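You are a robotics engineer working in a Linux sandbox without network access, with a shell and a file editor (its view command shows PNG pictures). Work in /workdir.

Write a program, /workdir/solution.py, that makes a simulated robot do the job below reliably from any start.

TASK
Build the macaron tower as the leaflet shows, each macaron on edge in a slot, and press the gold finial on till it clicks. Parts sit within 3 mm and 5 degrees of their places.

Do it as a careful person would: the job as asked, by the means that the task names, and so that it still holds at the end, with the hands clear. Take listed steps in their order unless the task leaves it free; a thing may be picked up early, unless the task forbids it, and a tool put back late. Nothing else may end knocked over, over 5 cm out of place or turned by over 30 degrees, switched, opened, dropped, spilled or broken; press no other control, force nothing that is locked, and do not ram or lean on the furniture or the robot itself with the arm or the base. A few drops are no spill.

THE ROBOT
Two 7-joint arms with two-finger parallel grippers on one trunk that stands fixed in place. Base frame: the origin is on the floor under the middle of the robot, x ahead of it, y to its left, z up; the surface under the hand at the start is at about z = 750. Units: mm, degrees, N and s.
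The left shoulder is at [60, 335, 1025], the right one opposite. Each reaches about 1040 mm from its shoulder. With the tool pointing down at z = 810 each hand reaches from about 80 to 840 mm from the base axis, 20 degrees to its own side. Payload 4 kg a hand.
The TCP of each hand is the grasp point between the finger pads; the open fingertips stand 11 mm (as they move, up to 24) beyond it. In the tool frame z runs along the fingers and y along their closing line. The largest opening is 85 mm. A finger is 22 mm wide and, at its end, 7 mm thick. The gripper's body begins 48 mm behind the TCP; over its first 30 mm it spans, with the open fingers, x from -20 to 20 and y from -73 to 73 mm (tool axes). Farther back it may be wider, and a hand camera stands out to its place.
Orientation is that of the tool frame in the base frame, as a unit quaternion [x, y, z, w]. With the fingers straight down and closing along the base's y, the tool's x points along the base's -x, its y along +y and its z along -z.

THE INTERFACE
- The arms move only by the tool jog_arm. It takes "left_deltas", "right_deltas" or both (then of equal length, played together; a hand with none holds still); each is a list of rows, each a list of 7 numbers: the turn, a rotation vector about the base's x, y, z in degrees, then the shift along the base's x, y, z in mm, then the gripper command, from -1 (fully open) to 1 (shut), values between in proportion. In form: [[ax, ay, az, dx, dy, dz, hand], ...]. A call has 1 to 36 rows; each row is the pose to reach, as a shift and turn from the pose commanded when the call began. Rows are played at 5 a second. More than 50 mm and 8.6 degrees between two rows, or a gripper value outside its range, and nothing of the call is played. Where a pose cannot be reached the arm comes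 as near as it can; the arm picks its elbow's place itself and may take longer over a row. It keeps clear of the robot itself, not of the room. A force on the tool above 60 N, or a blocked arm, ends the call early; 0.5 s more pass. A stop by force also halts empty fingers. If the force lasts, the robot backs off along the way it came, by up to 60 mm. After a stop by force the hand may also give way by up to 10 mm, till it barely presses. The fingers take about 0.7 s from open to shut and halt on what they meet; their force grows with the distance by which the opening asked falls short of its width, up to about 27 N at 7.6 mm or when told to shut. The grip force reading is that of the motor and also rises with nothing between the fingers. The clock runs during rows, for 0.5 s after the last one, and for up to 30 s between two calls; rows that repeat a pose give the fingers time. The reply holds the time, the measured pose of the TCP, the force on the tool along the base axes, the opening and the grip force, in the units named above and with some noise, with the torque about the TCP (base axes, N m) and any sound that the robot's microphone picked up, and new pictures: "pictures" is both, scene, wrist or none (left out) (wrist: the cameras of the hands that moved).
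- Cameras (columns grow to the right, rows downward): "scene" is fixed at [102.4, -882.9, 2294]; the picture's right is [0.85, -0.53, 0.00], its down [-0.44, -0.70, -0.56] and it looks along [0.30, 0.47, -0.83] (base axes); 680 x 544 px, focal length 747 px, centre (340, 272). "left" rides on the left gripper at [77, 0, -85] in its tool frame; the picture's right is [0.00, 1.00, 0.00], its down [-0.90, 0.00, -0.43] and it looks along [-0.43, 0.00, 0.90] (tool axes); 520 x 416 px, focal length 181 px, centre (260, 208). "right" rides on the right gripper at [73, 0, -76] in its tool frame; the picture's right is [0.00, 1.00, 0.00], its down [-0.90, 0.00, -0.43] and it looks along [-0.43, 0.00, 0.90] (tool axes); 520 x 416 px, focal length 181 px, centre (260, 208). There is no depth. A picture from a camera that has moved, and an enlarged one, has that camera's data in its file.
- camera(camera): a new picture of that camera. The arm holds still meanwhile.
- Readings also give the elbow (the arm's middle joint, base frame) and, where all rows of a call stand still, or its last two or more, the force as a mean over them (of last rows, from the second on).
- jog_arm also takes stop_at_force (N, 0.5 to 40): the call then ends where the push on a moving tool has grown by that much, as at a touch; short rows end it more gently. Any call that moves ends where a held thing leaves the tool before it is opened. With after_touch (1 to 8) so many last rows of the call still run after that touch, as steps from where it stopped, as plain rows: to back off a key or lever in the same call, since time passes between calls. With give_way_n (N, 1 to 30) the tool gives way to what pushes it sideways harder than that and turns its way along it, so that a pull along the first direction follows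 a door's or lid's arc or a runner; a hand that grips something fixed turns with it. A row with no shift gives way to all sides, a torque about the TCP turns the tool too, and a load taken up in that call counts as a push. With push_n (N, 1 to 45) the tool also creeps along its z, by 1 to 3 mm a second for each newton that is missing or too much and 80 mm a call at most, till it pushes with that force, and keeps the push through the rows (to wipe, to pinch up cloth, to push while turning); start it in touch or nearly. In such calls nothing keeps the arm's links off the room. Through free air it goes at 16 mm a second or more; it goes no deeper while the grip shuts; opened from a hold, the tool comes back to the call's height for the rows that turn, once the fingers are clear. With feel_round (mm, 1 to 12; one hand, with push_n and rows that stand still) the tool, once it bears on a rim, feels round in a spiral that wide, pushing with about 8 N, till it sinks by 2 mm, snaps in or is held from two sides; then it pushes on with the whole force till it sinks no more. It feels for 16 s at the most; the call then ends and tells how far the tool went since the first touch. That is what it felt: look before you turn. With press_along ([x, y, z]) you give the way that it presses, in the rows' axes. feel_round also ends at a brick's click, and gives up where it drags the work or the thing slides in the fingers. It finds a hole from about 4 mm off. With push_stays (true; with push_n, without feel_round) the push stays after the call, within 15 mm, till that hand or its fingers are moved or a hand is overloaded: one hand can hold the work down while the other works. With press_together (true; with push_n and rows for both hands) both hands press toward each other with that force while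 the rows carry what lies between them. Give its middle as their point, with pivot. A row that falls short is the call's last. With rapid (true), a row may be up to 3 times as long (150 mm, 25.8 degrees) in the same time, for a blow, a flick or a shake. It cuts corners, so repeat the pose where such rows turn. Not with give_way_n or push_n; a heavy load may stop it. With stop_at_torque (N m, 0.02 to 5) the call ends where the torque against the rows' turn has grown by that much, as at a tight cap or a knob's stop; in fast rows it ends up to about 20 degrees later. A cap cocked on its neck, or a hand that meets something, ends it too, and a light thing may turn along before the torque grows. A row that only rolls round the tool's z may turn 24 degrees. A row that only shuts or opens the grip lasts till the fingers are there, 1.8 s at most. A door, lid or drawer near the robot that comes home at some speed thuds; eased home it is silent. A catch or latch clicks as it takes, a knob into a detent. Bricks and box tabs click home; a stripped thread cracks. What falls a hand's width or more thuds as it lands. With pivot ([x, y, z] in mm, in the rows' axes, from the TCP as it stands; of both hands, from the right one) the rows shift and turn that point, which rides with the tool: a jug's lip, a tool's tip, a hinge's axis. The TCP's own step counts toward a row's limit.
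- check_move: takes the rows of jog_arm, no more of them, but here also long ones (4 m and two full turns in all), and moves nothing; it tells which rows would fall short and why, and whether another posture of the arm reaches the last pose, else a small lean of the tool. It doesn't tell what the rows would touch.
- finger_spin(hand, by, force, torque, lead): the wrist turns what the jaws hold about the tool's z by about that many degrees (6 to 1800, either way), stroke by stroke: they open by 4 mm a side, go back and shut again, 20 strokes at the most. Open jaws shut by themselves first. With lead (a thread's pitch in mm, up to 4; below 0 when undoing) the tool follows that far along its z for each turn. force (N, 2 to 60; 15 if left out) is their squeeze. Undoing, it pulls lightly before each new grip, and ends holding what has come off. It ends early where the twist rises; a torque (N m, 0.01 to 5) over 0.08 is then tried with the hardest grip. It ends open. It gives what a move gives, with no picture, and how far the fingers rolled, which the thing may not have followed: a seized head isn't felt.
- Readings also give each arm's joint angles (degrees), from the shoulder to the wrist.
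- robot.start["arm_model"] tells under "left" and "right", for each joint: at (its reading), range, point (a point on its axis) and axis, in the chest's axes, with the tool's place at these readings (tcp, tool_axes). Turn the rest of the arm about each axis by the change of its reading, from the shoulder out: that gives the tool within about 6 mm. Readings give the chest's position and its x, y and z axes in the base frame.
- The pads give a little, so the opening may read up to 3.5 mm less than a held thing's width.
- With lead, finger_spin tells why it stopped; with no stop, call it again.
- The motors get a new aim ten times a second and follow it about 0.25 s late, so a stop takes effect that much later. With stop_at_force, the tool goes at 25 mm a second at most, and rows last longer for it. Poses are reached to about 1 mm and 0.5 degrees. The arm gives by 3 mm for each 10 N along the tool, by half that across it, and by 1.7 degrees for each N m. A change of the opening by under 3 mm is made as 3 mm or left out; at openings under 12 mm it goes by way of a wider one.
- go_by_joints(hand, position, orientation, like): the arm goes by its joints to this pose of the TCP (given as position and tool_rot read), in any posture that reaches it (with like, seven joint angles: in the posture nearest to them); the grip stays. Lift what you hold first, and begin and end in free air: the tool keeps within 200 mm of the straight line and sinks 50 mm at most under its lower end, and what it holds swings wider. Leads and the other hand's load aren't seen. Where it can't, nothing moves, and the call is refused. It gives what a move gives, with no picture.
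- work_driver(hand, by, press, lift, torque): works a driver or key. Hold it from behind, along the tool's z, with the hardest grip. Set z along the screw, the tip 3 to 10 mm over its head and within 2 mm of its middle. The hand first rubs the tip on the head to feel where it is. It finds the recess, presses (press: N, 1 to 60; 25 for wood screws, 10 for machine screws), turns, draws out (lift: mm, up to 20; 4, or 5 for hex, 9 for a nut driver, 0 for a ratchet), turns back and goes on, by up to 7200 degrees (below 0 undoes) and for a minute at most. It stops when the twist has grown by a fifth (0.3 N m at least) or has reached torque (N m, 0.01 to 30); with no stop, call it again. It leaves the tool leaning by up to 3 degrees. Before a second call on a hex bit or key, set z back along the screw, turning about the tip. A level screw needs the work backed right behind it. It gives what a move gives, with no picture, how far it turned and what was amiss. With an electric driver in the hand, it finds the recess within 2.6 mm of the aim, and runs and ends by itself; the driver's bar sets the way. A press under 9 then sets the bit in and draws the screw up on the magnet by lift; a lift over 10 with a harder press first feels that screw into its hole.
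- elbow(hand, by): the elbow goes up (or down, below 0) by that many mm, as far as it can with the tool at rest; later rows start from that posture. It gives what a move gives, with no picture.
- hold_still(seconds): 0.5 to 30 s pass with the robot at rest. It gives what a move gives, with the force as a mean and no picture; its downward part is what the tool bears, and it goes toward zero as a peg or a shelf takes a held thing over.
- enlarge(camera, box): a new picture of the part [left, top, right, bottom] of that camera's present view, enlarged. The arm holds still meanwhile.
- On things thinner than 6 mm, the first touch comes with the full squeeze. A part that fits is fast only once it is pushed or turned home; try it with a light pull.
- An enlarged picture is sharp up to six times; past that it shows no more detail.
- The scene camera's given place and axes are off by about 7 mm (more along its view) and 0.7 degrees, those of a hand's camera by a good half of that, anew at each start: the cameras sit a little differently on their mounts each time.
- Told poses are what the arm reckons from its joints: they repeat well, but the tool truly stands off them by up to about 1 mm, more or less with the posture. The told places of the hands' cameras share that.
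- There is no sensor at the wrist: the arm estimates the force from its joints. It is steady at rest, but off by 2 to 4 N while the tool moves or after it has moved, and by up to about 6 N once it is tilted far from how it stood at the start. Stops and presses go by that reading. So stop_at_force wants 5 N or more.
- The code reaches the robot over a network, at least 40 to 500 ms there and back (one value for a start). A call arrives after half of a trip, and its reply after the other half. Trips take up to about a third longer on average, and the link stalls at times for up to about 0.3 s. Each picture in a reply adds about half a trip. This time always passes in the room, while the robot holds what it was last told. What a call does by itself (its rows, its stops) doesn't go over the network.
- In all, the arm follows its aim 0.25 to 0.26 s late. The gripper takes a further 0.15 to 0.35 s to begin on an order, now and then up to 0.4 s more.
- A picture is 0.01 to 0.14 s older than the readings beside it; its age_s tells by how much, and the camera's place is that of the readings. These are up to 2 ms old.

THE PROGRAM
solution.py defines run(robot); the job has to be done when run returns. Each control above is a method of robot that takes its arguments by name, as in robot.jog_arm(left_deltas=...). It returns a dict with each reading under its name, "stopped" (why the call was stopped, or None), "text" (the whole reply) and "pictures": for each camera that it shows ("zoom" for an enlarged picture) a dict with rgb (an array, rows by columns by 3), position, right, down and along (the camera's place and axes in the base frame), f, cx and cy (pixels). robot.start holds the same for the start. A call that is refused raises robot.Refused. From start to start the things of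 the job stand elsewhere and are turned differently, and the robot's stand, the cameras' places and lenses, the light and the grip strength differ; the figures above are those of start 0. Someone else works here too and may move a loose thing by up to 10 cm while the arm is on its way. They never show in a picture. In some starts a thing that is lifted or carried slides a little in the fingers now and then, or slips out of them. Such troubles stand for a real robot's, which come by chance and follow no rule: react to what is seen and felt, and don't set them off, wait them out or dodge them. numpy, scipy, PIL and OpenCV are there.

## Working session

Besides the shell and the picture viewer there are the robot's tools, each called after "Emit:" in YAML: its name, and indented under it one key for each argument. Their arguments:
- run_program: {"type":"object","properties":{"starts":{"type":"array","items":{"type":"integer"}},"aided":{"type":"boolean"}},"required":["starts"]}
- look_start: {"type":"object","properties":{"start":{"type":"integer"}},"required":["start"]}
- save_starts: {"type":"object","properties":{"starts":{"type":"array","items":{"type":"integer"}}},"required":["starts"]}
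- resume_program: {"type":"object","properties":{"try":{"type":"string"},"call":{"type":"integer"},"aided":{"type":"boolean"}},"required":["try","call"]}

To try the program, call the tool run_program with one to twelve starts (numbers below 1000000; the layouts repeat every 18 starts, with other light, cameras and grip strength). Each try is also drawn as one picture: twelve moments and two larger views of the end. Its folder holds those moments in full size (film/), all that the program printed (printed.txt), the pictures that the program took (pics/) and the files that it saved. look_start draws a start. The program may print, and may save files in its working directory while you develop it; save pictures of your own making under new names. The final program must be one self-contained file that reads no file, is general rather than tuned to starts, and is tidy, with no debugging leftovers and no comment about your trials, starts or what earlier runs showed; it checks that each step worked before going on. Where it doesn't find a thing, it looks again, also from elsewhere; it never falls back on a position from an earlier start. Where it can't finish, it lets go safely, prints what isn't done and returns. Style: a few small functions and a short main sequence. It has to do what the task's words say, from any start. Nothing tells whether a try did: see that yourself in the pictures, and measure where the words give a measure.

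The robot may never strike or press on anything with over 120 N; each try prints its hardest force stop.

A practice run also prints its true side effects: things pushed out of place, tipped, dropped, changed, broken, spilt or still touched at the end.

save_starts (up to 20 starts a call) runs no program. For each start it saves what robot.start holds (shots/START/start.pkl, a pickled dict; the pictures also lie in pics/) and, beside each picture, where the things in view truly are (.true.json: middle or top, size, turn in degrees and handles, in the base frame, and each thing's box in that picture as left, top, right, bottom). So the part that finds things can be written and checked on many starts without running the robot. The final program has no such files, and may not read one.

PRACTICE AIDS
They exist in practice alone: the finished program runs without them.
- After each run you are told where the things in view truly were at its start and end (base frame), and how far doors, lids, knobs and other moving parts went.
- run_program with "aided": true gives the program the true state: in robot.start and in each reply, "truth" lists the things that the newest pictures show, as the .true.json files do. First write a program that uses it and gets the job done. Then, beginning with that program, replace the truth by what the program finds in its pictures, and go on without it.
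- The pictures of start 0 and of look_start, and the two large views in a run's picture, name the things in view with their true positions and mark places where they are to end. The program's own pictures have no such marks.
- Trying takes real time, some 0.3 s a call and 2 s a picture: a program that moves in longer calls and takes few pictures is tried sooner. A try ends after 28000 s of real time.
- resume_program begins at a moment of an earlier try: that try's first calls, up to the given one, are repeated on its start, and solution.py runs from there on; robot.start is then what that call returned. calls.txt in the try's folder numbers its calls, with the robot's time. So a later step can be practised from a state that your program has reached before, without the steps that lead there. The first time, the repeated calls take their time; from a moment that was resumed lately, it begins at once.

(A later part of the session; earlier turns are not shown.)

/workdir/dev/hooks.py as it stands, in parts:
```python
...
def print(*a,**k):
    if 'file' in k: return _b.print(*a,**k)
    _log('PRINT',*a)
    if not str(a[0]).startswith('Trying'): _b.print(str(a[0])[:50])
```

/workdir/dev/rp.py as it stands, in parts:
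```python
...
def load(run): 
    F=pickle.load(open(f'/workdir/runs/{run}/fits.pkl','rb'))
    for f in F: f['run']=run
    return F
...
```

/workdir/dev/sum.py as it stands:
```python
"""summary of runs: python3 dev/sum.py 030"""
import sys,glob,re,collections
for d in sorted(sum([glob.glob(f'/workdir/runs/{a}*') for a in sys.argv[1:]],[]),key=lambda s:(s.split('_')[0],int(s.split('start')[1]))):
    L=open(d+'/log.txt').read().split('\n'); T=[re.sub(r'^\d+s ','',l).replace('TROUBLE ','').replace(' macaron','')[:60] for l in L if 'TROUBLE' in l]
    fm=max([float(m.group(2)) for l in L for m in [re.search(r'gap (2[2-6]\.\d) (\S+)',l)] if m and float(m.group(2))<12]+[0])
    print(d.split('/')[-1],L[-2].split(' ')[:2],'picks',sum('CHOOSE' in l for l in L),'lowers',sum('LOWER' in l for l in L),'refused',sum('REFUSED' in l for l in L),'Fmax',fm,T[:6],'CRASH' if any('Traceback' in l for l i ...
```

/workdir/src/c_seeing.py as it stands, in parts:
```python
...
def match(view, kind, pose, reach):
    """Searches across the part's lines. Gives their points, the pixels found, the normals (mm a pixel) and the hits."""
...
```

Emit:
run_program:
  starts: [54,55,56,57,58,59,60,61,62,63,64,65]
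  aided: true

```text
start 54: the program ran to its end; ended at 1040 s after 833 calls; force stops 0; side effects: none; picture: runs/035_start54/film.png
truly, at the start (base frame, mm): tower base middle [640.0, -13.0, 773.0], turned -80.0 degrees; tower column middle [435.0, 233.0, 776.0], turned -134.0 degrees; large tier middle [768.0, 252.0, 768.0], turned -90.0 degrees; tower column middle [521.0, -397.0, 776.0], turned -154.0 degrees; small tier middle [753.0, -338.0, 768.0], turned -76.0 degrees; purple macaron middle [559.0, 274.0, 780.0], turned 3.0 degrees; purple macaron middle [483.0, -258.0, 780.0], turned 11.0 degrees; purple macaron middle [639.0, 162.0, 780.0], turned 3.0 degrees; purple macaron middle [545.0, -187.0, 780.0], turned 11.0 degrees; purple macaron middle [565.0, 158.0, 780.0], turned 3.0 degrees; teal macaron middle [556.0, -244.0, 780.0], turned 11.0 degrees; teal macaron middle [562.0, 216.0, 780.0], turned 3.0 degrees; teal macaron middle [633.0, 278.0, 780.0], turned 3.0 degrees; teal macaron middle [494.0, -315.0, 780.0], turned 11.0 degrees; white macaron middle [473.0, -201.0, 780.0], turned 11.0 degrees; white macaron middle [636.0, 220.0, 780.0], turned 3.0 degrees
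truly, at the end (base frame, mm): tower base middle [568.0, 1.0, 773.0], turned -81.0 degrees; large tier middle [569.0, 0.0, 842.0], turned -171.0 degrees; small tier middle [570.0, 0.0, 906.0], turned -80.0 degrees; purple macaron middle [499.0, -10.0, 784.0], turned 9.0 degrees; purple macaron middle [557.0, -69.0, 784.0], turned 81.0 degrees; purple macaron middle [632.0, -32.0, 784.0], turned -28.0 degrees; teal macaron middle [578.0, -54.0, 848.0], turned 99.0 degrees; teal macaron middle [624.0, 10.0, 848.0], turned 9.0 degrees; teal macaron middle [515.0, -9.0, 848.0], turned 10.0 degrees; white macaron middle [584.0, 39.0, 912.0], turned 70.0 degrees; white macaron middle [597.0, -32.0, 912.0], turned -50.0 degrees; white macaron middle [530.0, -7.0, 912.0], turned 11.0 degrees; tower finial middle [570.0, 0.0, 941.0], turned 23.0 degrees; macaron rack middle [520.0, -251.0, 763.0], turned -79.0 degrees; macaron rack middle [599.0, 219.0, 763.0], turned -87.0 degrees
The tower is built.

start 55: the program ran to its end; ended at 813 s after 715 calls; force stops 0; side effects: none; picture: runs/035_start55/film.png
truly, at the start (base frame, mm): tower base middle [510.0, -61.0, 773.0], turned -98.0 degrees; tower column middle [471.0, 127.0, 776.0], turned -66.0 degrees; large tier middle [834.0, 288.0, 768.0], turned 123.0 degrees; tower column middle [409.0, -442.0, 776.0], turned 105.0 degrees; small tier middle [745.0, -240.0, 768.0], turned 100.0 degrees; purple macaron middle [551.0, 210.0, 780.0], turned 9.0 degrees; purple macaron middle [481.0, -307.0, 780.0], turned 20.0 degrees; purple macaron middle [641.0, 107.0, 780.0], turned 9.0 degrees; purple macaron middle [531.0, -227.0, 780.0], turned 20.0 degrees; purple macaron middle [568.0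, 95.0, 780.0], turned 9.0 degrees; teal macaron middle [550.0, -281.0, 780.0], turned 20.0 degrees; teal macaron middle [560.0, 153.0, 780.0], turned 9.0 degrees; teal macaron middle [624.0, 221.0, 780.0], turned 9.0 degrees; teal macaron middle [501.0, -361.0, 780.0], turned 20.0 degrees; white macaron middle [461.0, -252.0, 780.0], turned 20.0 degrees; white macaron middle [633.0, 164.0, 780.0], turned 9.0 degrees
truly, at the end (base frame, mm): tower base middle [510.0, -61.0, 773.0], turned -98.0 degrees; large tier middle [511.0, -61.0, 842.0], turned -8.0 degrees; small tier middle [511.0, -60.0, 906.0], turned 143.0 degrees; purple macaron middle [478.0, -125.0, 784.0], turned 64.0 degrees; purple macaron middle [560.0, -108.0, 784.0], turned -43.0 degrees; purple macaron middle [439.0, -52.0, 784.0], turned -7.0 degrees; teal macaron middle [504.0, -115.0, 848.0], turned 82.0 degrees; teal macaron middle [456.0, -53.0, 848.0], turned -8.0 degrees; teal macaron middle [565.0, -68.0, 848.0], turned -8.0 degrees; white macaron middle [471.0, -55.0, 912.0], turned -7.0 degrees; white macaron middle [526.0, -97.0, 912.0], turned -68.0 degrees; white macaron middle [535.0, -28.0, 912.0], turned 52.0 degrees; tower finial middle [511.0, -60.0, 941.0], turned -73.0 degrees; macaron rack middle [516.0, -294.0, 763.0], turned -70.0 degrees; macaron rack middle [596.0, 158.0, 763.0], turned -81.0 degrees
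The tower is built.

start 56: the program ran to its end; ended at 1150 s after 734 calls; force stops 0; side effects: none; picture: runs/035_start56/film.png
truly, at the start (base frame, mm): tower base middle [690.0, 49.0, 773.0], turned -176.0 degrees; tower column middle [523.0, 388.0, 776.0], turned 75.0 degrees; large tier middle [832.0, 389.0, 768.0], turned 18.0 degrees; tower column middle [403.0, -264.0, 776.0], turned -7.0 degrees; small tier middle [854.0, -260.0, 768.0], turned 154.0 degrees; purple macaron middle [553.0, 318.0, 780.0], turned 0.0 degrees; purple macaron middle [557.0, -189.0, 780.0], turned -33.0 degrees; purple macaron middle [627.0, 202.0, 780.0], turned 0.0 degrees; purple macaron middle [650.0, -180.0, 780.0], turned -33.0 degrees; purple macaron middle [553.0, 202.0, 780.0], turned 0.0 degrees; teal macaron middle [619.0, -229.0, 780.0], turned -33.0 degrees; teal macaron middle [553.0, 260.0, 780.0], turned 0.0 degrees; teal macaron middle [627.0, 318.0, 780.0], turned 0.0 degrees; teal macaron middle [525.0, -238.0, 780.0], turned -33.0 degrees; white macaron middle [588.0, -141.0, 780.0], turned -33.0 degrees; white macaron middle [627.0, 260.0, 780.0], turned 0.0 degrees
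truly, at the end (base frame, mm): tower base middle [690.0, 49.0, 773.0], turned -176.0 degrees; large tier middle [689.0, 48.0, 842.0], turned -14.0 degrees; small tier middle [691.0, 48.0, 906.0], turned 136.0 degrees; purple macaron middle [623.0, 66.0, 784.0], turned -13.0 degrees; purple macaron middle [654.0, -9.0, 784.0], turned 58.0 degrees; purple macaron middle [734.0, -4.0, 784.0], turned -50.0 degrees; teal macaron middle [676.0, -5.0, 848.0], turned 76.0 degrees; teal macaron middle [638.0, 61.0, 848.0], turned -14.0 degrees; white macaron middle [650.0, 58.0, 912.0], turned -14.0 degrees; white macaron middle [701.0, 11.0, 912.0], turned -74.0 degrees; white macaron middle [718.0, 76.0, 912.0], turned 46.0 degrees; tower finial middle [691.0, 48.0, 941.0], turned -103.0 degrees; macaron rack middle [590.0, 260.0, 763.0], turned -90.0 degrees; macaron rack middle [588.0, -209.0, 763.0], turned -123.0 degrees
The tower is built.

start 57: the program ran to its end; ended at 1056 s after 923 calls; force stops 0; side effects: none; picture: runs/035_start57/film.png
truly, at the start (base frame, mm): tower base middle [625.0, -61.0, 773.0], turned 93.0 degrees; tower column middle [508.0, 101.0, 776.0], turned 44.0 degrees; large tier middle [876.0, 292.0, 768.0], turned -11.0 degrees; tower column middle [502.0, -448.0, 776.0], turned -142.0 degrees; small tier middle [684.0, -271.0, 768.0], turned 75.0 degrees; purple macaron middle [598.0, 213.0, 780.0], turned -3.0 degrees; purple macaron middle [456.0, -290.0, 780.0], turned 4.0 degrees; purple macaron middle [667.0, 93.0, 780.0], turned -3.0 degrees; purple macaron middle [526.0, -227.0, 780.0], turned 4.0 degrees; purple macaron middle [593.0, 97.0, 780.0], turned -3.0 degrees; teal macaron middle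 [530.0, -285.0, 780.0], turned 4.0 degrees; teal macaron middle [595.0, 155.0, 780.0], turned -3.0 degrees; teal macaron middle [672.0, 209.0, 780.0], turned -3.0 degrees; teal macaron middle [461.0, -348.0, 780.0], turned 4.0 degrees; white macaron middle [452.0, -232.0, 780.0], turned 4.0 degrees; white macaron middle [669.0, 151.0, 780.0], turned -3.0 degrees
truly, at the end (base frame, mm): tower base middle [625.0, -61.0, 773.0], turned 93.0 degrees; tower column middle [625.0, -62.0, 874.0], turned -4.0 degrees; large tier middle [624.0, -62.0, 842.0], turned -32.0 degrees; small tier middle [625.0, -62.0, 906.0], turned 118.0 degrees; purple macaron middle [565.0, -24.0, 784.0], turned -32.0 degrees; purple macaron middle [693.0, -57.0, 784.0], turned 3.0 degrees; purple macaron middle [650.0, -126.0, 784.0], turned -67.0 degrees; purple macaron middle [570.0, -106.0, 784.0], turned 39.0 degrees; teal macaron middle [596.0, -109.0, 848.0], turned 57.0 degrees; teal macaron middle [579.0, -34.0, 848.0], turned -32.0 degrees; teal macaron middle [669.0, -90.0, 848.0], turned -32.0 degrees; teal macaron middle [653.0, -17.0, 848.0], turned 58.0 degrees; white macaron middle [623.0, -100.0, 912.0], turned 88.0 degrees; white macaron middle [590.0, -40.0, 912.0], turned -32.0 degrees; white macaron middle [661.0, -43.0, 912.0], turned 28.0 degrees; tower finial middle [625.0, -62.0, 941.0], turned 42.0 degrees
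The tower is built.

start 58: the program ran to its end; ended at 954 s after 782 calls; force stops 0; side effects: none; picture: runs/035_start58/film.png
truly, at the start (base frame, mm): tower base middle [574.0, -3.0, 773.0], turned -100.0 degrees; tower column middle [739.0, 282.0, 776.0], turned -176.0 degrees; large tier middle [815.0, 93.0, 768.0], turned -79.0 degrees; tower column middle [676.0, -419.0, 776.0], turned 96.0 degrees; small tier middle [798.0, -327.0, 768.0], turned -75.0 degrees; purple macaron middle [594.0, 298.0, 780.0], turned -7.0 degrees; purple macaron middle [566.0, -221.0, 780.0], turned -2.0 degrees; purple macaron middle [653.0, 174.0, 780.0], turned -7.0 degrees; purple macaron middle [642.0, -165.0, 780.0], turned -2.0 degrees; purple macaron middle [580.0, 183.0, 780.0], turned -7.0 degrees; teal macaron middle [640.0, -223.0, 780.0], turned -2.0 degrees; teal macaron middle [587.0, 241.0, 780.0], turned -7.0 degrees; teal macaron middle [668.0, 289.0, 780.0], turned -7.0 degrees; teal macaron middle [564.0, -278.0, 780.0], turned -2.0 degrees; white macaron middle [568.0, -163.0, 780.0], turned -2.0 degrees; white macaron middle [660.0, 231.0, 780.0], turned -7.0 degrees
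truly, at the end (base frame, mm): tower base middle [625.0, -17.0, 773.0], turned -98.0 degrees; large tier middle [625.0, -17.0, 842.0], turned -95.0 degrees; small tier middle [626.0, -18.0, 906.0], turned -96.0 degrees; purple macaron middle [594.0, -79.0, 784.0], turned 65.0 degrees; purple macaron middle [556.0, -8.0, 784.0], turned -7.0 degrees; purple macaron middle [674.0, -64.0, 784.0], turned -44.0 degrees; teal macaron middle [620.0, -70.0, 848.0], turned 85.0 degrees; teal macaron middle [572.0, -13.0, 848.0], turned -5.0 degrees; teal macaron middle [677.0, -22.0, 848.0], turned -5.0 degrees; white macaron middle [648.0, 14.0, 912.0], turned 54.0 degrees; white macaron middle [641.0, -53.0, 912.0], turned -66.0 degrees; white macaron middle [587.0, -13.0, 912.0], turned -6.0 degrees; tower finial middle [626.0, -18.0, 941.0], turned -128.0 degrees; macaron rack middle [603.0, -222.0, 763.0], turned -92.0 degrees; macaron rack middle [623.0, 235.0, 763.0], turned -97.0 degrees
The tower is built.

start 59: the program ran to its end; ended at 896 s after 717 calls; force stops 0; side effects: none; picture: runs/035_start59/film.png
truly, at the start (base frame, mm): tower base middle [649.0, 0.0, 773.0], turned -86.0 degrees; tower column middle [478.0, 115.0, 776.0], turned 92.0 degrees; large tier middle [807.0, 357.0, 768.0], turned 156.0 degrees; tower column middle [727.0, -179.0, 776.0], turned -166.0 degrees; small tier middle [774.0, -359.0, 768.0], turned 1.0 degrees; purple macaron middle [569.0, 290.0, 780.0], turned -10.0 degrees; purple macaron middle [464.0, -243.0, 780.0], turned 18.0 degrees; purple macaron middle [621.0, 163.0, 780.0], turned -10.0 degrees; purple macaron middle [516.0, -165.0, 780.0], turned 18.0 degrees; purple macaron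 middle [548.0, 176.0, 780.0], turned -10.0 degrees; teal macaron middle [534.0, -221.0, 780.0], turned 18.0 degrees; teal macaron middle [558.0, 233.0, 780.0], turned -10.0 degrees; teal macaron middle [642.0, 277.0, 780.0], turned -10.0 degrees; teal macaron middle [481.0, -298.0, 780.0], turned 18.0 degrees; white macaron middle [446.0, -188.0, 780.0], turned 18.0 degrees; white macaron middle [631.0, 220.0, 780.0], turned -10.0 degrees
truly, at the end (base frame, mm): tower base middle [649.0, 0.0, 773.0], turned -86.0 degrees; tower column middle [650.0, 0.0, 874.0], turned 24.0 degrees; large tier middle [650.0, 0.0, 842.0], turned 93.0 degrees; small tier middle [650.0, 0.0, 906.0], turned 31.0 degrees; purple macaron middle [708.0, -36.0, 784.0], turned -32.0 degrees; purple macaron middle [632.0, -67.0, 784.0], turned 76.0 degrees; purple macaron middle [579.0, -4.0, 784.0], turned 4.0 degrees; teal macaron middle [702.0, 2.0, 848.0], turned 4.0 degrees; teal macaron middle [596.0, -3.0, 848.0], turned 4.0 degrees; teal macaron middle [653.0, -53.0, 848.0], turned 94.0 degrees; white macaron middle [671.0, 36.0, 912.0], turned 61.0 degrees; white macaron middle [671.0, -35.0, 912.0], turned -59.0 degrees; white macaron middle [611.0, -1.0, 912.0], turned 1.0 degrees; tower finial middle [650.0, 0.0, 941.0], turned -94.0 degrees; macaron rack middle [499.0, -232.0, 763.0], turned -72.0 degrees; macaron rack middle [595.0, 227.0, 763.0], turned -100.0 degrees
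The tower is built.

start 60: the program ran to its end; ended at 1442 s after 1023 calls; force stops 0; side effects: none; picture: runs/035_start60/film.png
truly, at the start (base frame, mm): tower base middle [654.0, 44.0, 773.0], turned -91.0 degrees; tower column middle [480.0, 49.0, 776.0], turned -98.0 degrees; large tier middle [778.0, 384.0, 768.0], turned 99.0 degrees; tower column middle [386.0, -331.0, 776.0], turned -59.0 degrees; small tier middle [740.0, -155.0, 768.0], turned -94.0 degrees; purple macaron middle [480.0, 328.0, 780.0], turned -18.0 degrees; purple macaron middle [499.0, -172.0, 780.0], turned -4.0 degrees; purple macaron middle [514.0, 195.0, 780.0], turned -18.0 degrees; purple macaron middle [577.0, -119.0, 780.0], turned -4.0 degrees; purple macaron middle [444.0, 218.0, 780.0], turned -18.0 degrees; teal macaron middle [573.0, -177.0, 780.0], turned -4.0 degrees; teal macaron middle [462.0, 273.0, 780.0], turned -18.0 degrees; teal macaron middle [550.0, 305.0, 780.0], turned -18.0 degrees; teal macaron middle [495.0, -230.0, 780.0], turned -4.0 degrees; white macaron middle [503.0, -114.0, 780.0], turned -4.0 degrees; white macaron middle [532.0, 250.0, 780.0], turned -18.0 degrees
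truly, at the end (base frame, mm): tower base middle [654.0, 44.0, 773.0], turned -91.0 degrees; large tier middle [654.0, 44.0, 842.0], turned 88.0 degrees; small tier middle [654.0, 44.0, 906.0], turned -91.0 degrees; purple macaron middle [711.0, 2.0, 784.0], turned -37.0 degrees; purple macaron middle [584.0, 44.0, 784.0], turned -1.0 degrees; purple macaron middle [632.0, -21.0, 784.0], turned 71.0 degrees; purple macaron middle [634.0, 110.0, 784.0], turned -73.0 degrees; teal macaron middle [601.0, 46.0, 848.0], turned -2.0 degrees; teal macaron middle [657.0, 97.0, 848.0], turned -92.0 degrees; teal macaron middle [653.0, -9.0, 848.0], turned 88.0 degrees; white macaron middle [616.0, 44.0, 912.0], turned -1.0 degrees; white macaron middle [673.0, 9.0, 912.0], turned -61.0 degrees; white macaron middle [674.0, 79.0, 912.0], turned 59.0 degrees; tower finial middle [720.0, 38.0, 779.0], turned -86.0 degrees; macaron rack middle [497.0, 262.0, 763.0], turned -108.0 degrees; macaron rack middle [536.0, -175.0, 763.0], turned -94.0 degrees
Stopped: no finial is in sight and within reach. N

start 61: the program ran to its end; ended at 1088 s after 809 calls; force stops 0; side effects: none; picture: runs/035_start61/film.png
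truly, at the start (base frame, mm): tower base middle [612.0, -49.0, 773.0], turned -89.0 degrees; tower column middle [528.0, 335.0, 776.0], turned -113.0 degrees; large tier middle [801.0, 275.0, 768.0], turned -24.0 degrees; tower column middle [698.0, -550.0, 776.0], turned 13.0 degrees; small tier middle [828.0, -391.0, 768.0], turned -135.0 degrees; purple macaron middle [532.0, 230.0, 780.0], turned -10.0 degrees; purple macaron middle [451.0, -298.0, 780.0], turned 34.0 degrees; purple macaron middle [584.0, 103.0, 780.0], turned -10.0 degrees; purple macaron middle [480.0, -208.0, 780.0], turned 34.0 degrees; purple macaron middle [512.0, 116.0, 780.0], turned -10.0 degrees; teal macaron middle [513.0, -256.0, 780.0], turned 34.0 degrees; teal macaron middle [522.0, 173.0, 780.0], turned -10.0 degrees; teal macaron middle [605.0, 217.0, 780.0], turned -10.0 degrees; teal macaron middle [484.0, -346.0, 780.0], turned 34.0 degrees; white macaron middle [419.0, -250.0, 780.0], turned 34.0 degrees; white macaron middle [595.0, 160.0, 780.0], turned -10.0 degrees
truly, at the end (base frame, mm): tower base middle [612.0, -49.0, 773.0], turned -89.0 degrees; large tier middle [612.0, -50.0, 842.0], turned -89.0 degrees; small tier middle [613.0, -49.0, 906.0], turned -89.0 degrees; purple macaron middle [543.0, -50.0, 784.0], turned 2.0 degrees; purple macaron middle [592.0, -115.0, 784.0], turned 73.0 degrees; teal macaron middle [559.0, -51.0, 848.0], turned 2.0 degrees; white macaron middle [632.0, -15.0, 912.0], turned 61.0 degrees; white macaron middle [633.0, -82.0, 912.0], turned -59.0 degrees; white macaron middle [575.0, -49.0, 912.0], turned 1.0 degrees; tower finial middle [613.0, -49.0, 941.0], turned -1.0 degrees; macaron rack middle [482.0, -276.0,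 763.0], turned -56.0 degrees; macaron rack middle [558.0, 166.0, 763.0], turned -100.0 degrees
The tower is built.

start 62: the program ran to its end; ended at 1500 s after 950 calls; force stops 0; side effects: none; picture: runs/035_start62/film.png
truly, at the start (base frame, mm): tower base middle [701.0, 37.0, 773.0], turned 82.0 degrees; tower column middle [410.0, 263.0, 776.0], turned -82.0 degrees; large tier middle [586.0, 476.0, 768.0], turned 12.0 degrees; tower column middle [592.0, -204.0, 776.0], turned -41.0 degrees; small tier middle [884.0, -275.0, 768.0], turned 98.0 degrees; purple macaron middle [536.0, 310.0, 780.0], turned 13.0 degrees; purple macaron middle [453.0, -69.0, 780.0], turned 9.0 degrees; purple macaron middle [635.0, 214.0, 780.0], turned 13.0 degrees; purple macaron middle [517.0, 0.0, 780.0], turned 9.0 degrees; purple macaron middle [563.0, 197.0, 780.0], turned 13.0 degrees; teal macaron middle [526.0, -58.0, 780.0], turned 9.0 degrees; teal macaron middle [550.0, 254.0, 780.0], turned 13.0 degrees; teal macaron middle [608.0, 327.0, 780.0], turned 13.0 degrees; teal macaron middle [462.0, -127.0, 780.0], turned 9.0 degrees; white macaron middle [444.0, -12.0, 780.0], turned 9.0 degrees; white macaron middle [622.0, 271.0, 780.0], turned 13.0 degrees
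truly, at the end (base frame, mm): tower base middle [701.0, 37.0, 773.0], turned 82.0 degrees; large tier middle [701.0, 36.0, 842.0], turned -61.0 degrees; small tier middle [702.0, 36.0, 906.0], turned 178.0 degrees; purple macaron middle [641.0, 5.0, 784.0], turned 28.0 degrees; purple macaron middle [733.0, 100.0, 784.0], turned 63.0 degrees; purple macaron middle [652.0, 86.0, 784.0], turned -44.0 degrees; purple macaron middle [714.0, -33.0, 784.0], turned -80.0 degrees; teal macaron middle [749.0, 63.0, 848.0], turned 29.0 degrees; teal macaron middle [728.0, -13.0, 848.0], turned -61.0 degrees; teal macaron middle [675.0, 82.0, 848.0], turned -60.0 degrees; teal macaron middle [655.0, 10.0, 848.0], turned 29.0 degrees; white macaron middle [704.0, 77.0, 912.0], turned 87.0 degrees; white macaron middle [735.0, 15.0, 912.0], turned -31.0 degrees; white macaron middle [665.0, 17.0, 912.0], turned 27.0 degrees; tower finial middle [702.0, 36.0, 941.0], turned 98.0 degrees; macaron rack middle [586.0, 260.0, 763.0], turned -77.0 degrees
The tower is built.

start 63: the program ran to its end; ended at 898 s after 738 calls; force stops 0; side effects: none; picture: runs/035_start63/film.png
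truly, at the start (base frame, mm): tower base middle [595.0, -15.0, 773.0], turned 88.0 degrees; tower column middle [687.0, 387.0, 776.0], turned -25.0 degrees; large tier middle [865.0, 342.0, 768.0], turned -82.0 degrees; tower column middle [489.0, -381.0, 776.0], turned 93.0 degrees; small tier middle [769.0, -319.0, 768.0], turned 5.0 degrees; purple macaron middle [572.0, 286.0, 780.0], turned 4.0 degrees; purple macaron middle [527.0, -257.0, 780.0], turned -5.0 degrees; purple macaron middle [653.0, 175.0, 780.0], turned 4.0 degrees; purple macaron middle [606.0, -207.0, 780.0], turned -5.0 degrees; purple macaron middle [579.0, 170.0, 780.0], turned 4.0 degrees; teal macaron middle [601.0, -264.0, 780.0], turned -5.0 degrees; teal macaron middle [576.0, 228.0, 780.0], turned 4.0 degrees; teal macaron middle [646.0, 291.0, 780.0], turned 4.0 degrees; teal macaron middle [522.0, -315.0, 780.0], turned -5.0 degrees; white macaron middle [533.0, -200.0, 780.0], turned -5.0 degrees; white macaron middle [649.0, 233.0, 780.0], turned 4.0 degrees
truly, at the end (base frame, mm): tower base middle [595.0, -15.0, 773.0], turned 88.0 degrees; large tier middle [596.0, -14.0, 842.0], turned -147.0 degrees; small tier middle [597.0, -14.0, 906.0], turned 64.0 degrees; purple macaron middle [540.0, 29.0, 784.0], turned -38.0 degrees; purple macaron middle [536.0, -55.0, 784.0], turned 33.0 degrees; purple macaron middle [620.0, 51.0, 784.0], turned -111.0 degrees; purple macaron middle [615.0, -83.0, 784.0], turned 106.0 degrees; purple macaron middle [666.0, -19.0, 784.0], turned -2.0 degrees; teal macaron middle [549.0, -44.0, 848.0], turned 32.0 degrees; teal macaron middle [624.0, -59.0, 848.0], turned -57.0 degrees; teal macaron middle [566.0, 32.0, 848.0], turned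 -57.0 degrees; teal macaron middle [640.0, 15.0, 848.0], turned 33.0 degrees; white macaron middle [634.0, -32.0, 912.0], turned -27.0 degrees; white macaron middle [595.0, 25.0, 912.0], turned -87.0 degrees; white macaron middle [564.0, -35.0, 912.0], turned 34.0 degrees; tower finial middle [597.0, -14.0, 941.0], turned 95.0 degrees
The tower is built.

start 64: the program ran to its end; ended at 1472 s after 995 calls; force stops 0; side effects: tw finial on the floor; picture: runs/035_start64/film.png
truly, at the start (base frame, mm): tower base middle [722.0, 45.0, 773.0], turned -94.0 degrees; tower column middle [639.0, 414.0, 776.0], turned 11.0 degrees; large tier middle [834.0, 386.0, 768.0], turned -86.0 degrees; tower column middle [592.0, -365.0, 776.0], turned -100.0 degrees; small tier middle [850.0, -330.0, 768.0], turned -143.0 degrees; purple macaron middle [554.0, 308.0, 780.0], turned 15.0 degrees; purple macaron middle [554.0, -213.0, 780.0], turned -3.0 degrees; purple macaron middle [655.0, 215.0, 780.0], turned 15.0 degrees; purple macaron middle [630.0, -159.0, 780.0], turned -3.0 degrees; purple macaron middle [584.0, 196.0, 780.0], turned 15.0 degrees; teal macaron middle [628.0, -217.0, 780.0], turned -3.0 degrees; teal macaron middle [569.0, 252.0, 780.0], turned 15.0 degrees; teal macaron middle [625.0, 327.0, 780.0], turned 15.0 degrees; teal macaron middle [551.0, -271.0, 780.0], turned -3.0 degrees; white macaron middle [556.0, -155.0, 780.0], turned -3.0 degrees; white macaron middle [640.0, 271.0, 780.0], turned 15.0 degrees
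truly, at the end (base frame, mm): tower base middle [722.0, 45.0, 773.0], turned -94.0 degrees; large tier middle [722.0, 46.0, 842.0], turned -93.0 degrees; tower column middle [723.0, 46.0, 874.0], turned 73.0 degrees; small tier middle [723.0, 46.0, 906.0], turned -93.0 degrees; purple macaron middle [653.0, 49.0, 784.0], turned -3.0 degrees; purple macaron middle [697.0, -21.0, 784.0], turned 68.0 degrees; purple macaron middle [704.0, 115.0, 784.0], turned -76.0 degrees; purple macaron middle [776.0, 1.0, 784.0], turned -39.0 degrees; teal macaron middle [667.0, 49.0, 848.0], turned -3.0 degrees; teal macaron middle [776.0, 42.0, 848.0], turned -2.0 degrees; teal macaron middle [725.0, 101.0, 848.0], turned 87.0 degrees; teal macaron middle [720.0, -9.0, 848.0], turned -93.0 degrees; white macaron middle [682.0, 48.0, 912.0], turned -3.0 degrees; white macaron middle [741.0, 10.0, 912.0], turned -62.0 degrees; white macaron middle [746.0, 80.0, 912.0], turned 57.0 degrees; macaron rack middle [604.0, 262.0, 763.0], turned -75.0 degrees
Stopped: no finial is in sight and within reach. N

start 65: the program ran to its end; ended at 983 s after 824 calls; force stops 0; side effects: none; picture: runs/035_start65/film.png
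truly, at the start (base frame, mm): tower base middle [696.0, 36.0, 773.0], turned -92.0 degrees; tower column middle [815.0, 423.0, 776.0], turned -82.0 degrees; large tier middle [857.0, 292.0, 768.0], turned -89.0 degrees; tower column middle [666.0, -437.0, 776.0], turned 85.0 degrees; small tier middle [867.0, -319.0, 768.0], turned 2.0 degrees; purple macaron middle [644.0, 343.0, 780.0], turned -10.0 degrees; purple macaron middle [653.0, -180.0, 780.0], turned 0.0 degrees; purple macaron middle [697.0, 216.0, 780.0], turned -10.0 degrees; purple macaron middle [727.0, -122.0, 780.0], turned 0.0 degrees; purple macaron middle [624.0, 229.0, 780.0], turned -10.0 degrees; teal macaron middle [727.0, -180.0, 780.0], turned 0.0 degrees; teal macaron middle [634.0, 286.0, 780.0], turned -10.0 degrees; teal macaron middle [717.0, 331.0, 780.0], turned -10.0 degrees; teal macaron middle [653.0, -238.0, 780.0], turned 0.0 degrees; white macaron middle [653.0, -122.0, 780.0], turned 0.0 degrees; white macaron middle [707.0, 273.0, 780.0], turned -10.0 degrees
truly, at the end (base frame, mm): tower base middle [696.0, 36.0, 773.0], turned -92.0 degrees; large tier middle [697.0, 36.0, 842.0], turned -91.0 degrees; small tier middle [697.0, 36.0, 906.0], turned 29.0 degrees; purple macaron middle [626.0, 38.0, 784.0], turned -2.0 degrees; purple macaron middle [754.0, 75.0, 784.0], turned 33.0 degrees; purple macaron middle [677.0, 102.0, 784.0], turned -74.0 degrees; teal macaron middle [697.0, 92.0, 848.0], turned 89.0 degrees; teal macaron middle [644.0, 38.0, 848.0], turned -1.0 degrees; white macaron middle [656.0, 38.0, 912.0], turned -1.0 degrees; white macaron middle [717.0, 0.0, 912.0], turned -61.0 degrees; white macaron middle [718.0, 72.0, 912.0], turned 59.0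 degrees; tower finial middle [697.0, 36.0, 941.0], turned 11.0 degrees; macaron rack middle [670.0, 279.0, 763.0], turned -100.0 degrees
The tower is built.
```

```bash
cd /workdir && python3 dev/sum.py 035 | cut -c1-330
```

```text
035_start54 ['1040s', '#833'] picks 18 lowers 37 refused 0 Fmax 3.4 ['#34 the base is no longer where it was', '#368 the column is not in its place'] 
035_start55 ['813s', '#715'] picks 17 lowers 36 refused 0 Fmax 3.4 [] 
035_start56 ['1150s', '#734'] picks 17 lowers 35 refused 6 Fmax 3.4 [] 
035_start57 ['1056s', '#923'] picks 21 lowers 40 refused 3 Fmax 3.1 ['#354 the fingers missed the large tier', '#420 the large tier slipped out of the fingers', '#831 the finial slipped out of the fingers'] 
035_start58 ['954s', '#782'] picks 18 lowers 37 refused 1 Fmax 3.1 ['#34 the base is no longer where it was'] 
035_start59 ['896s', '#717'] picks 18 lowers 35 refused 0 Fmax 3.5 [] 
035_start60 ['1442s', '#1023'] picks 18 lowers 38 refused 0 Fmax 4.1 ['#749 the finial is not in its place', '#794 no finial is in sight and within reach', '#839 no finial is in sight and within reach', '#884 no finial is in sight and within reach', '#930 no finial is in sight and within reach', '#976 no finial is in sight and w
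035_start61 ['1088s', '#809'] picks 19 lowers 38 refused 3 Fmax 3.3 ['#717 the fingers missed the finial'] 
035_start62 ['1499s', '#950'] picks 21 lowers 41 refused 0 Fmax 4.6 ['#184 the purple slipped out of the fingers', '#456 the fingers missed the large tier'] 
035_start63 ['898s', '#738'] picks 18 lowers 37 refused 0 Fmax 3.7 [] 
035_start64 ['1472s', '#995'] picks 17 lowers 33 refused 1 Fmax 3.7 ['#699 the finial slipped out of the fingers', '#749 no finial is in sight and within reach', '#799 no finial is in sight and within reach', '#849 no finial is in sight and within reach', '#895 no finial is in sight and within reach', '#945 no finial is in sight
035_start65 ['983s', '#824'] picks 19 lowers 38 refused 9 Fmax 4.3 ['#732 the finial slipped out of the fingers'] 
```

```bash
cd /workdir && for s in 60 64; do n=$(grep -m1 "CHOOSE finial" runs/035_start$s/log.txt | awk '{print substr($2,2)}'); m=$(grep -m1 "TROUBLE.*finial" runs/035_start$s/log.txt | awk '{print substr($2,2)}'); echo "== $s $n $m"; W=190 dev/lg 035_start$s $n $m m | head -70; done
```

```text
== 60 694 749
#694 FIT check_tower 0.81 169 d [-0.2 0. -0. 0. 0. 0.8] small tier [655.4 43.5 906. ] tilt 0.2 az -102 yaw -178.7 | err [-0.6 -0.5 0. ] tyaw -89.0 ttilt 0 dyaw 0.3
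#694 CHOOSE finial right cost 5.58 seat 0 at [ 630.3 -385.1 765.5] lean 26 camz -0.44 head -34 width 31 depth 10.0
#695 go_ r [ 572.2 -384.8 1046.8] F [1.2, 2.4, -0.1] gap 37.5 0.0 
#696 jog r [ 632.6 -397.5 846.5] F [-0.2, 1.2, -1.5] gap 37.5 0.0 
#697 jog r [ 632.8 -397.6 847.2] F [-0.6, 0.9, -1.2] gap 45.6 0.0 
#700 jog r [ 634.6 -387. 817.4] F [0.9, 2.1, -1.6] gap 45.6 0.0 
#701 jog r [ 633.5 -387.3 794.1] F [0.4, 0.9, -0.6] gap 45.6 0.1 9 
#702 jog r [ 634. -387.5 777.5] F [0.0, 1.7, 0.2] gap 45.6 0.0 8 
#702 LOWER short 0.0 off [-0.1 -0.1 0. 0.1 -0.2 0. ]
#703 jog r [ 634.2 -387.6 777.8] F [-0.1, 2.0, -0.5] gap 31.1 28.5 
#704 jog r [ 634. -387.8 822.8] F [0.3, 1.0, -0.2] gap 31.1 28.9 
#704 PLAN_DELIVERY None
#704 PLAN_DELIVERY lean 60 camz 0.86 head 130
#705 jog r [ 578.1 -377.3 1034.4] F [-0.6, 1.2, -1.2] gap 31.1 28.7 
#706 go_ r [ 456.1 -14.1 1047. ] F [-1.2, 1.2, -0.8] gap 31.1 29.0 
#707 jog r [456.3 -13.7 859.7] F [-1.5, 3.5, -1.0] gap 31.1 28.8 
#708 jog r [455.7 -14. 815.9] F [-1.9, 2.3, -0.8] gap 31.1 29.0 9 
#709 jog r [455.6 -14.1 799.3] F [-0.9, 0.3, -1.6] gap 31.1 28.7 8 
#709 LOWER short -0.1 off [-0.5 -0.2 -0.1 -0.2 -0.3 -0.1]
#710 jog r [455.6 -14.1 799.4] F [-0.9, 0.2, -1.1] gap 43.7 0.0 
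#711 jog r [456.2 -14. 844.6] F [-1.0, 1.5, -1.4] gap 43.7 0.0 
#711 CHOOSE finial left cost 0.30 seat 0 at [448.4 -4.9 792.5] lean 10 camz 0.17 head -100 width 31 depth 10.0
#712 jog r [ 456.3 -14.4 1047.9] F [-1.6, 1.5, -1.8] gap 43.7 0.1 
#713 go_ r [ 369.6 -370. 1080.6] F [1.3, 2.0, 0.5] gap 43.7 0.1 
#714 go_ l [ 450.8 6.4 1047.3] F [0.2, 1.9, -0.1] gap 37.5 0.1 
#715 jog l [450. 6.6 879.5] F [0.3, 1.0, 0.2] gap 37.5 0.0 
#716 jog l [450. 6.6 879.6] F [0.4, 1.1, 0.2] gap 45.6 0.1 
#719 jog l [447.4 -2. 845.1] F [-0.1, 0.3, 1.6] gap 45.6 0.0 
#720 jog l [447.3 -2.5 823.1] F [0.3, -0.5, -0.5] gap 45.6 0.0 9 
#721 jog l [448. -2.6 806. ] F [-0.6, 0.8, 2.4] gap 45.6 0.0 8 
#721 LOWER short 0.4 off [ 0.5 -0.2 0.4 -0. -0.1 0.1]
#722 jog l [448.1 -2.6 806.2] F [-0.1, 0.9, 2.0] gap 31.6 29.2 
#723 jog l [447.8 -2.2 850.5] F [0.9, 0.3, -1.3] gap 31.6 29.4 
#725 FIT check_grip 0.75 61 d [-0.8 -0.3 0.3 0.6 -0.7 0.1] finial [447.4 -3.5 822.8] tilt 0.9 az -138
#725 PLAN_DELIVERY lean 11 camz 0.18 head -29
#726 jog l [ 448.3 -2.4 1047.6] F [0.4, 1.2, -0.7] gap 31.6 28.9 
#727 go_ l [ 592.7 77.7 1047. ] F [-0.3, 0.0, -0.4] gap 31.6 29.6 
#728 jog l [ 591.9 78.1 1031. ] F [0.3, 0.3, -1.2] gap 31.6 29.0 
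#730 FIT check_tower 0.82 169 d [ 0.2 2. -0. 0. 0. 0.5] small tier [655.6 45.5 906. ] tilt 0.3 az -102 yaw -178.1 | err [-0.4 1.5 -0. ] tyaw -89.0 ttilt 0 dyaw 0.9
#732 FIT check_grip 0.66 53 d [ 1.5 -0.3 -0.1 0.4 -5.5 0.1] finial [ 593.6 77.3 1003.7] tilt 5.7 az -37
#733 jog l [652.1 47.6 995.8] F [-0.3, 0.7, 0.0] gap 31.6 29.5 
#734 jog l [652.1 48.1 994.7] F [0.1, -0.5, -0.3] gap 31.6 29.1 
#735 jog l [650.9 47.2 983.8] F [1.0, -0.2, 2.1] gap 31.6 29.7 9 
#736 jog l [652.4 47. 971.9] F [1.4, -0.9, 1.7] gap 31.6 29.6 14 stopped in row 10 (left hand): the force on the tool changed by as much as was asked; the commanded pose now lies on the row'
#736 LOWER short 4.9 off [ 0.7 -0.6 4.9 -0.4 -0.2 -0.2]
#737 jog l [652.1 47.4 992. ] F [0.5, -1.4, -0.5] gap 31.6 29.2 
#738 jog l [652. 47.4 995.1] F [0.3, -1.4, -1.5] gap 31.6 29.9 
#739 jog l [653.6 47.9 983.9] F [0.9, 0.1, 1.2] gap 31.6 29.3 9 
#740 jog l [655.3 46.2 981.3] F [0.3, 0.0, -0.8] gap 31.6 29.1 14 stopped in row 10 (left hand): the force on the tool changed by as much as was asked; the commanded pose now lies on the row
#740 LOWER short 14.3 off [ 1.6 -1.4 14.3 -0.5 -0.9 -0.2]
#741 jog l [ 655.8 46. 1001.5] F [0.3, 0.8, -0.8] gap 31.6 28.9 
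#742 jog l [651.7 47.2 995.3] F [0.8, -0.3, 0.8] gap 31.6 29.7 
#743 jog l [651.2 49.6 984.6] F [0.9, 0.1, 2.6] gap 31.6 28.9 9 
#744 jog l [651.7 50.2 967.7] F [0.9, 0.0, 2.5] gap 30.8 28.3 14 
#744 LOWER short 0.7 off [-0. 0.6 0.7 0.2 -0.1 0.3]
#745 jog l [651.7 50.1 966.4] F [0.1, -0.6, 1.9] gap 42.3 0.1 
#746 jog l [ 651.4 50.2 1011.8] F [-0.1, 0.6, -0.3] gap 42.3 0.0 
#747 jog l [ 581.2 85.9 1053. ] F [0.9, 0.3, -1.6] gap 42.3 0.0 
#749 SEAT 0.00 54 finial [655.6 45.4 940.6] tilt 0.3 az -102
#749 TROUBLE the finial is not in its place
#749 PRINT Trying again: the finial is not in its place.
== 64 681 699
#681 FIT check_tower 0.89 169 d [ 0.2 -0.2 -0. 0. -0. -1.1] small tier [725.5 45.6 906.2] tilt 0.2 az -119 yaw 176.4 | err [ 2.5 -0.4 0.2] tyaw -93.0 ttilt 0 dyaw -0.6
#681 CHOOSE finial left cost 2.84 seat 0 at [ 454.7 -242.8 765.5] lean 31 camz 0.52 head 18 width 31 depth 8.6
#682 jog r [ 668.3 -40.6 1047.3] F [-1.1, -0.3, -1.4] gap 37.5 0.0 
#683 go_ r [ 369.4 -370.3 1080.3] F [1.4, 1.4, 0.1] gap 37.5 0.0 
#684 go_ l [ 413.3 -234.6 1046.7] F [0.1, -1.5, 0.6] gap 37.5 0.1 
#685 jog l [ 421.5 -254.1 846. ] F [0.6, 0.2, -0.6] gap 37.5 0.0 
#686 jog l [ 421.5 -254.1 846.4] F [0.3, 0.1, -0.6] gap 45.6 0.1 
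#689 jog l [ 445.1 -244.1 817.7] F [0.4, 0.8, -0.4] gap 45.6 0.1 
#690 jog l [ 446.5 -244.8 794.8] F [1.1, -0.6, 0.7] gap 45.6 0.0 9 
#691 jog l [ 445.3 -245.8 778.4] F [0.4, 1.0, 0.5] gap 45.6 0.1 8 
#691 LOWER short 0.3 off [-0.3 -0.8 0.3 0. -0.3 0.2]
#692 jog l [ 445.2 -245.9 778.7] F [0.3, 1.2, 0.6] gap 30.8 39.1 
#693 jog l [ 444.9 -245.8 823.5] F [0.4, 0.3, -1.0] gap 30.8 39.2 
#695 FIT check_grip 0.95 74 d [-0.4 0.3 0.3 -0. 0.2 0. ] finial [ 465.3 -238.7 809. ] tilt 86.2 az -162
#695 PLAN_DELIVERY None
#695 PLAN_DELIVERY lean 55 camz -0.82 head 60
#696 jog l [ 438.4 -227.2 1047.2] F [2.5, 0.1, 0.1] gap 30.8 38.6 
#697 go_ l [ 449.9 -201.4 1030.6] F [5.2, -0.3, -1.7] gap 22.4 0.1 stopped (left hand): the held thing left the tool; the commanded pose is now the measured one {'heard': 'thud, thud', 'stop
#699 FIT check_grip 0.00 62 d [ 0. 0. -0. -0. 0. 0.] finial [ 468.9 -193.6 1014.7] tilt 81.3 az -159
#699 TROUBLE the finial slipped out of the fingers
#699 PRINT Trying again: the finial slipped out of the fingers.
```

```bash
cd /workdir && cat > dev/slides.py <<'EOF'
import glob,re,sys,numpy as np
for fn in sorted(sum([glob.glob(f'/workdir/runs/{a}*/log.txt') for a in sys.argv[1:]],[])):
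    out=[]; last=None; pos=None; path=0; t0=0; ch=''
    for l in open(fn):
        m=re.match(r'(\d+)s #(\d+) +(jog|go_) (\w) \[([^]]*)\] F \[[^]]*\] gap (\S+) (\S+)',l)
        if m:
            p=np.array(m.group(5).split(),float)
            if pos is not None: path+=np.linalg.norm(p-pos)
            pos=p; how=m.group(3); t=int(m.group(1))
        if ' CHOOSE ' in l: ch=re.search(r'depth (\S+)',l).group(1); first=True
        if ' LOWER ' in l and first: path=0; t0=t; first=False
        m=re.search(r'#(\d+) FIT check_grip (\S+) \d+ d \[([^]]*)\] (\w+)',l)
        if m:
            d=np.array(m.group(3).split(),float)
            if float(m.group(2))>.55 and (np.linalg.norm(d[:3])>3.2 or np.linalg.norm(d[3:])>(4.5 if m.group(4) in('large','small') else 7)): out.append(f"#{m.group(1)} {m.group(4)[:4]} {m.group(2)} {np.round(d).astype(int).tolist()} p{path:.0f}".replace(', ',','))
        m=re.search(r'#(\d+) TROUBLE the (\w+).* slipped',l)
        if m: out.append(f"#{m.group(1)} SLIP {m.group(2)} {how} z{pos[2]:.0f} p{path:.0f} t{t-t0} dep{ch}")
    if out: print(fn.split('/')[3],' | '.join(out))
EOF
python3 dev/slides.py 030 031 035 | cut -c1-600; python3 dev/rp.py 035_start60 725,732,749 3
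```

```text
030_start14 #737 SLIP teal jog z805 p33 t4 dep5.8
030_start2 #643 whit 0.91 [2,0,-3,0,-1,0] p46
031_start13 #647 whit 0.87 [1,0,-3,0,1,0] p402
031_start17 #581 SLIP column jog z835 p46 t4 dep10.0
031_start6 #536 smal 0.82 [-2,0,4,0,1,-1] p638 | #653 SLIP finial jog z1036 p263 t6 dep3.9 | #692 SLIP finial jog z940 p779 t20 dep10.0
035_start57 #420 SLIP large jog z847 p46 t3 dep9.2 | #831 SLIP finial jog z918 p139 t5 dep10.0
035_start62 #184 SLIP purple go_ z934 p264 t20 dep1.3 | #392 purp 0.98 [2,0,-3,0,2,0] p45
035_start64 #699 SLIP finial go_ z1031 p302 t8 dep8.6
035_start65 #524 teal 0.85 [0,0,4,1,-1,1] p335 | #732 SLIP finial jog z823 p45 t3 dep10.0
```

View /workdir/tmp/a.png

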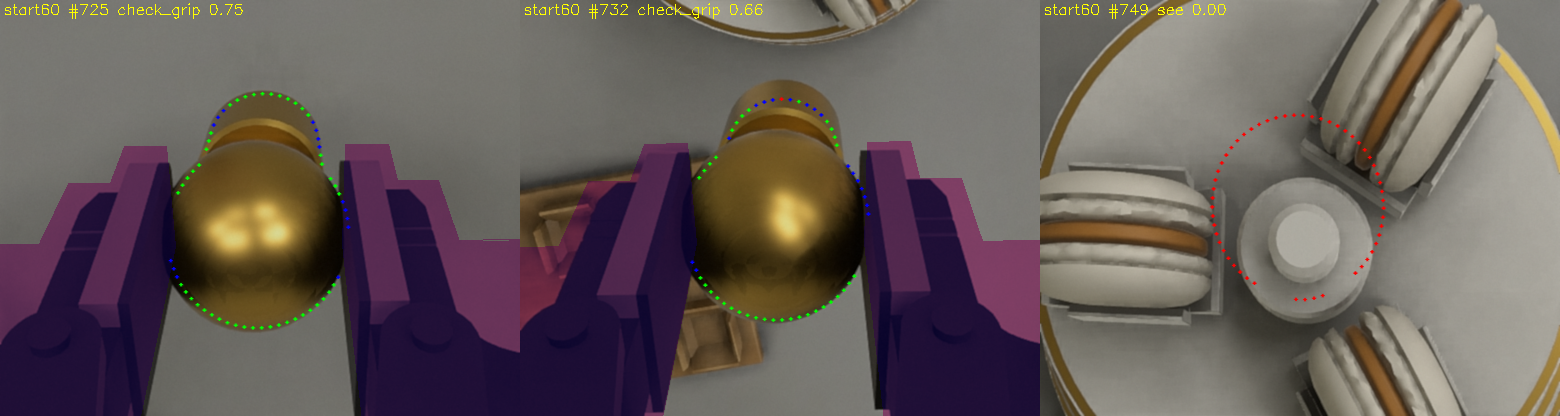

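```bash
cd /workdir && cat > dev/inhand.py <<'EOF'
import sys; sys.argv=sys.argv[:1]+[]; 
import glob,pickle,numpy as np
inv=np.linalg.inv
for d in sorted(glob.glob('/workdir/runs/03[015]*')):
    F=pickle.load(open(d+'/fits.pkl','rb')); out=[]; prev=None; n=0
    for f in F:
        if f['who']=='see': prev=None
        if f['who']!='check_grip' or not f['true']: continue
        T=f['tool']; c=(inv(T)@np.r_[f['true']['centre'],1])[:3]
        z={'large tier':14.4,'small tier':14.4,'column':26.5,'finial':29}.get(f['kind'],0)
        g=(inv(T)@f['guess']@np.r_[0,0,z,1])[:3]
        if np.linalg.norm(c-g)>30: prev=None; continue
        ref=g if prev is None else prev
        dd=T[:3,:3]@(c-ref)
        if np.linalg.norm(dd)>(2.8 if prev is None else 1.9): out.append(f"#{f['n']}{'*' if prev is None else ''} {f['kind'][:4]} {np.round(dd).astype(int).tolist()}".replace(', ',','))
        prev=c
    print(d.split('/')[-1],' | '.join(out))
EOF
python3 dev/inhand.py | cut -c1-330; cat dev/t1.py | head -30
```

```text
030_start0 #290 purp [0,1,2] | #648 whit [1,-1,-5]
030_start10 
030_start13 #439* teal [3,-1,0]
030_start14 #220 purp [0,0,-4] | #424 teal [1,0,-3] | #807 teal [1,2,-1] | #868 smal [0,0,-3]
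030_start16 
030_start2 #516 colu [-1,-2,0]
030_start5 
030_start8 
031_start1 
031_start13 
031_start15 #173* purp [-2,2,0]
031_start17 #417 larg [0,0,-3]
031_start3 
031_start4 
031_start6 #536 smal [0,0,-4]
031_start7 
031_start9 
035_start54 
035_start55 #524 colu [0,1,-3]
035_start56 
035_start57 #493 larg [0,0,-3]
035_start58 
035_start59 #487 teal [0,-2,0] | #519 colu [2,1,1] | #660 whit [0,-2,0]
035_start60 
035_start61 #406 teal [0,2,0] | #547 colu [1,2,0]
035_start62 #399 purp [1,-2,2]
035_start63 
035_start64 #259 purp [0,-2,1] | #464 teal [-2,0,1] | #468 teal [0,-1,-2]
035_start65 #524 teal [1,1,-5]
import sys,pickle,glob
import numpy as np, cv2
for f in sorted(glob.glob('/workdir/src/[a-c]_*.py')): exec(compile(open(f).read(),f,'exec'))
np.set_printoptions(suppress=True,precision=2,linewidth=200)
def draw(view,kind,pose,rgb,label='',size=None):
    im=np.ascontiguousarray(rgb.copy()); im[view.maps['clear']<.5]//=np.array([1,2,2],np.uint8); im[view.maps['clear']<.5]+=np.array([0,0,40],np.uint8)
    m=match(view,kind,pose,2); uv=view.project(apply(pose,m[0])); e=np.zeros(len(uv)); e[m[3]]=misses(view,pose,m)
    for p,h,x in zip(uv,m[3],e): cv2.circle(im,(int((p[0]-.5)*16),int((p[1]-.5)*16)),20,(255,0,0) if not h else (0,255,0) if abs(x)<.8 else (0,0,255),-1,cv2.LINE_AA,4)
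    cv2.putText(im,label,(3,14),0,.5,(255,255,0),1); return im
import os
if os.path.exists("/workdir/tmp/a.png"): os.remove("/workdir/tmp/a.png")
def savegrid(ims,cols,fn='/workdir/tmp/a.png',scale=1):
    h=max(i.shape[0] for i in ims); w=max(i.shape[1] for i in ims)
    W=np.zeros((h*((len(ims)+cols-1)//cols),w*cols,3),np.uint8)
    for k,i in enumerate(ims): W[h*(k//cols):h*(k//cols)+i.shape[0],w*(k%cols):w*(k%cols)+i.shape[1]]=i
    cv2.imwrite(fn,cv2.resize(W,None,fx=scale,fy=scale,interpolation=cv2.INTER_AREA)[...,::-1])
```

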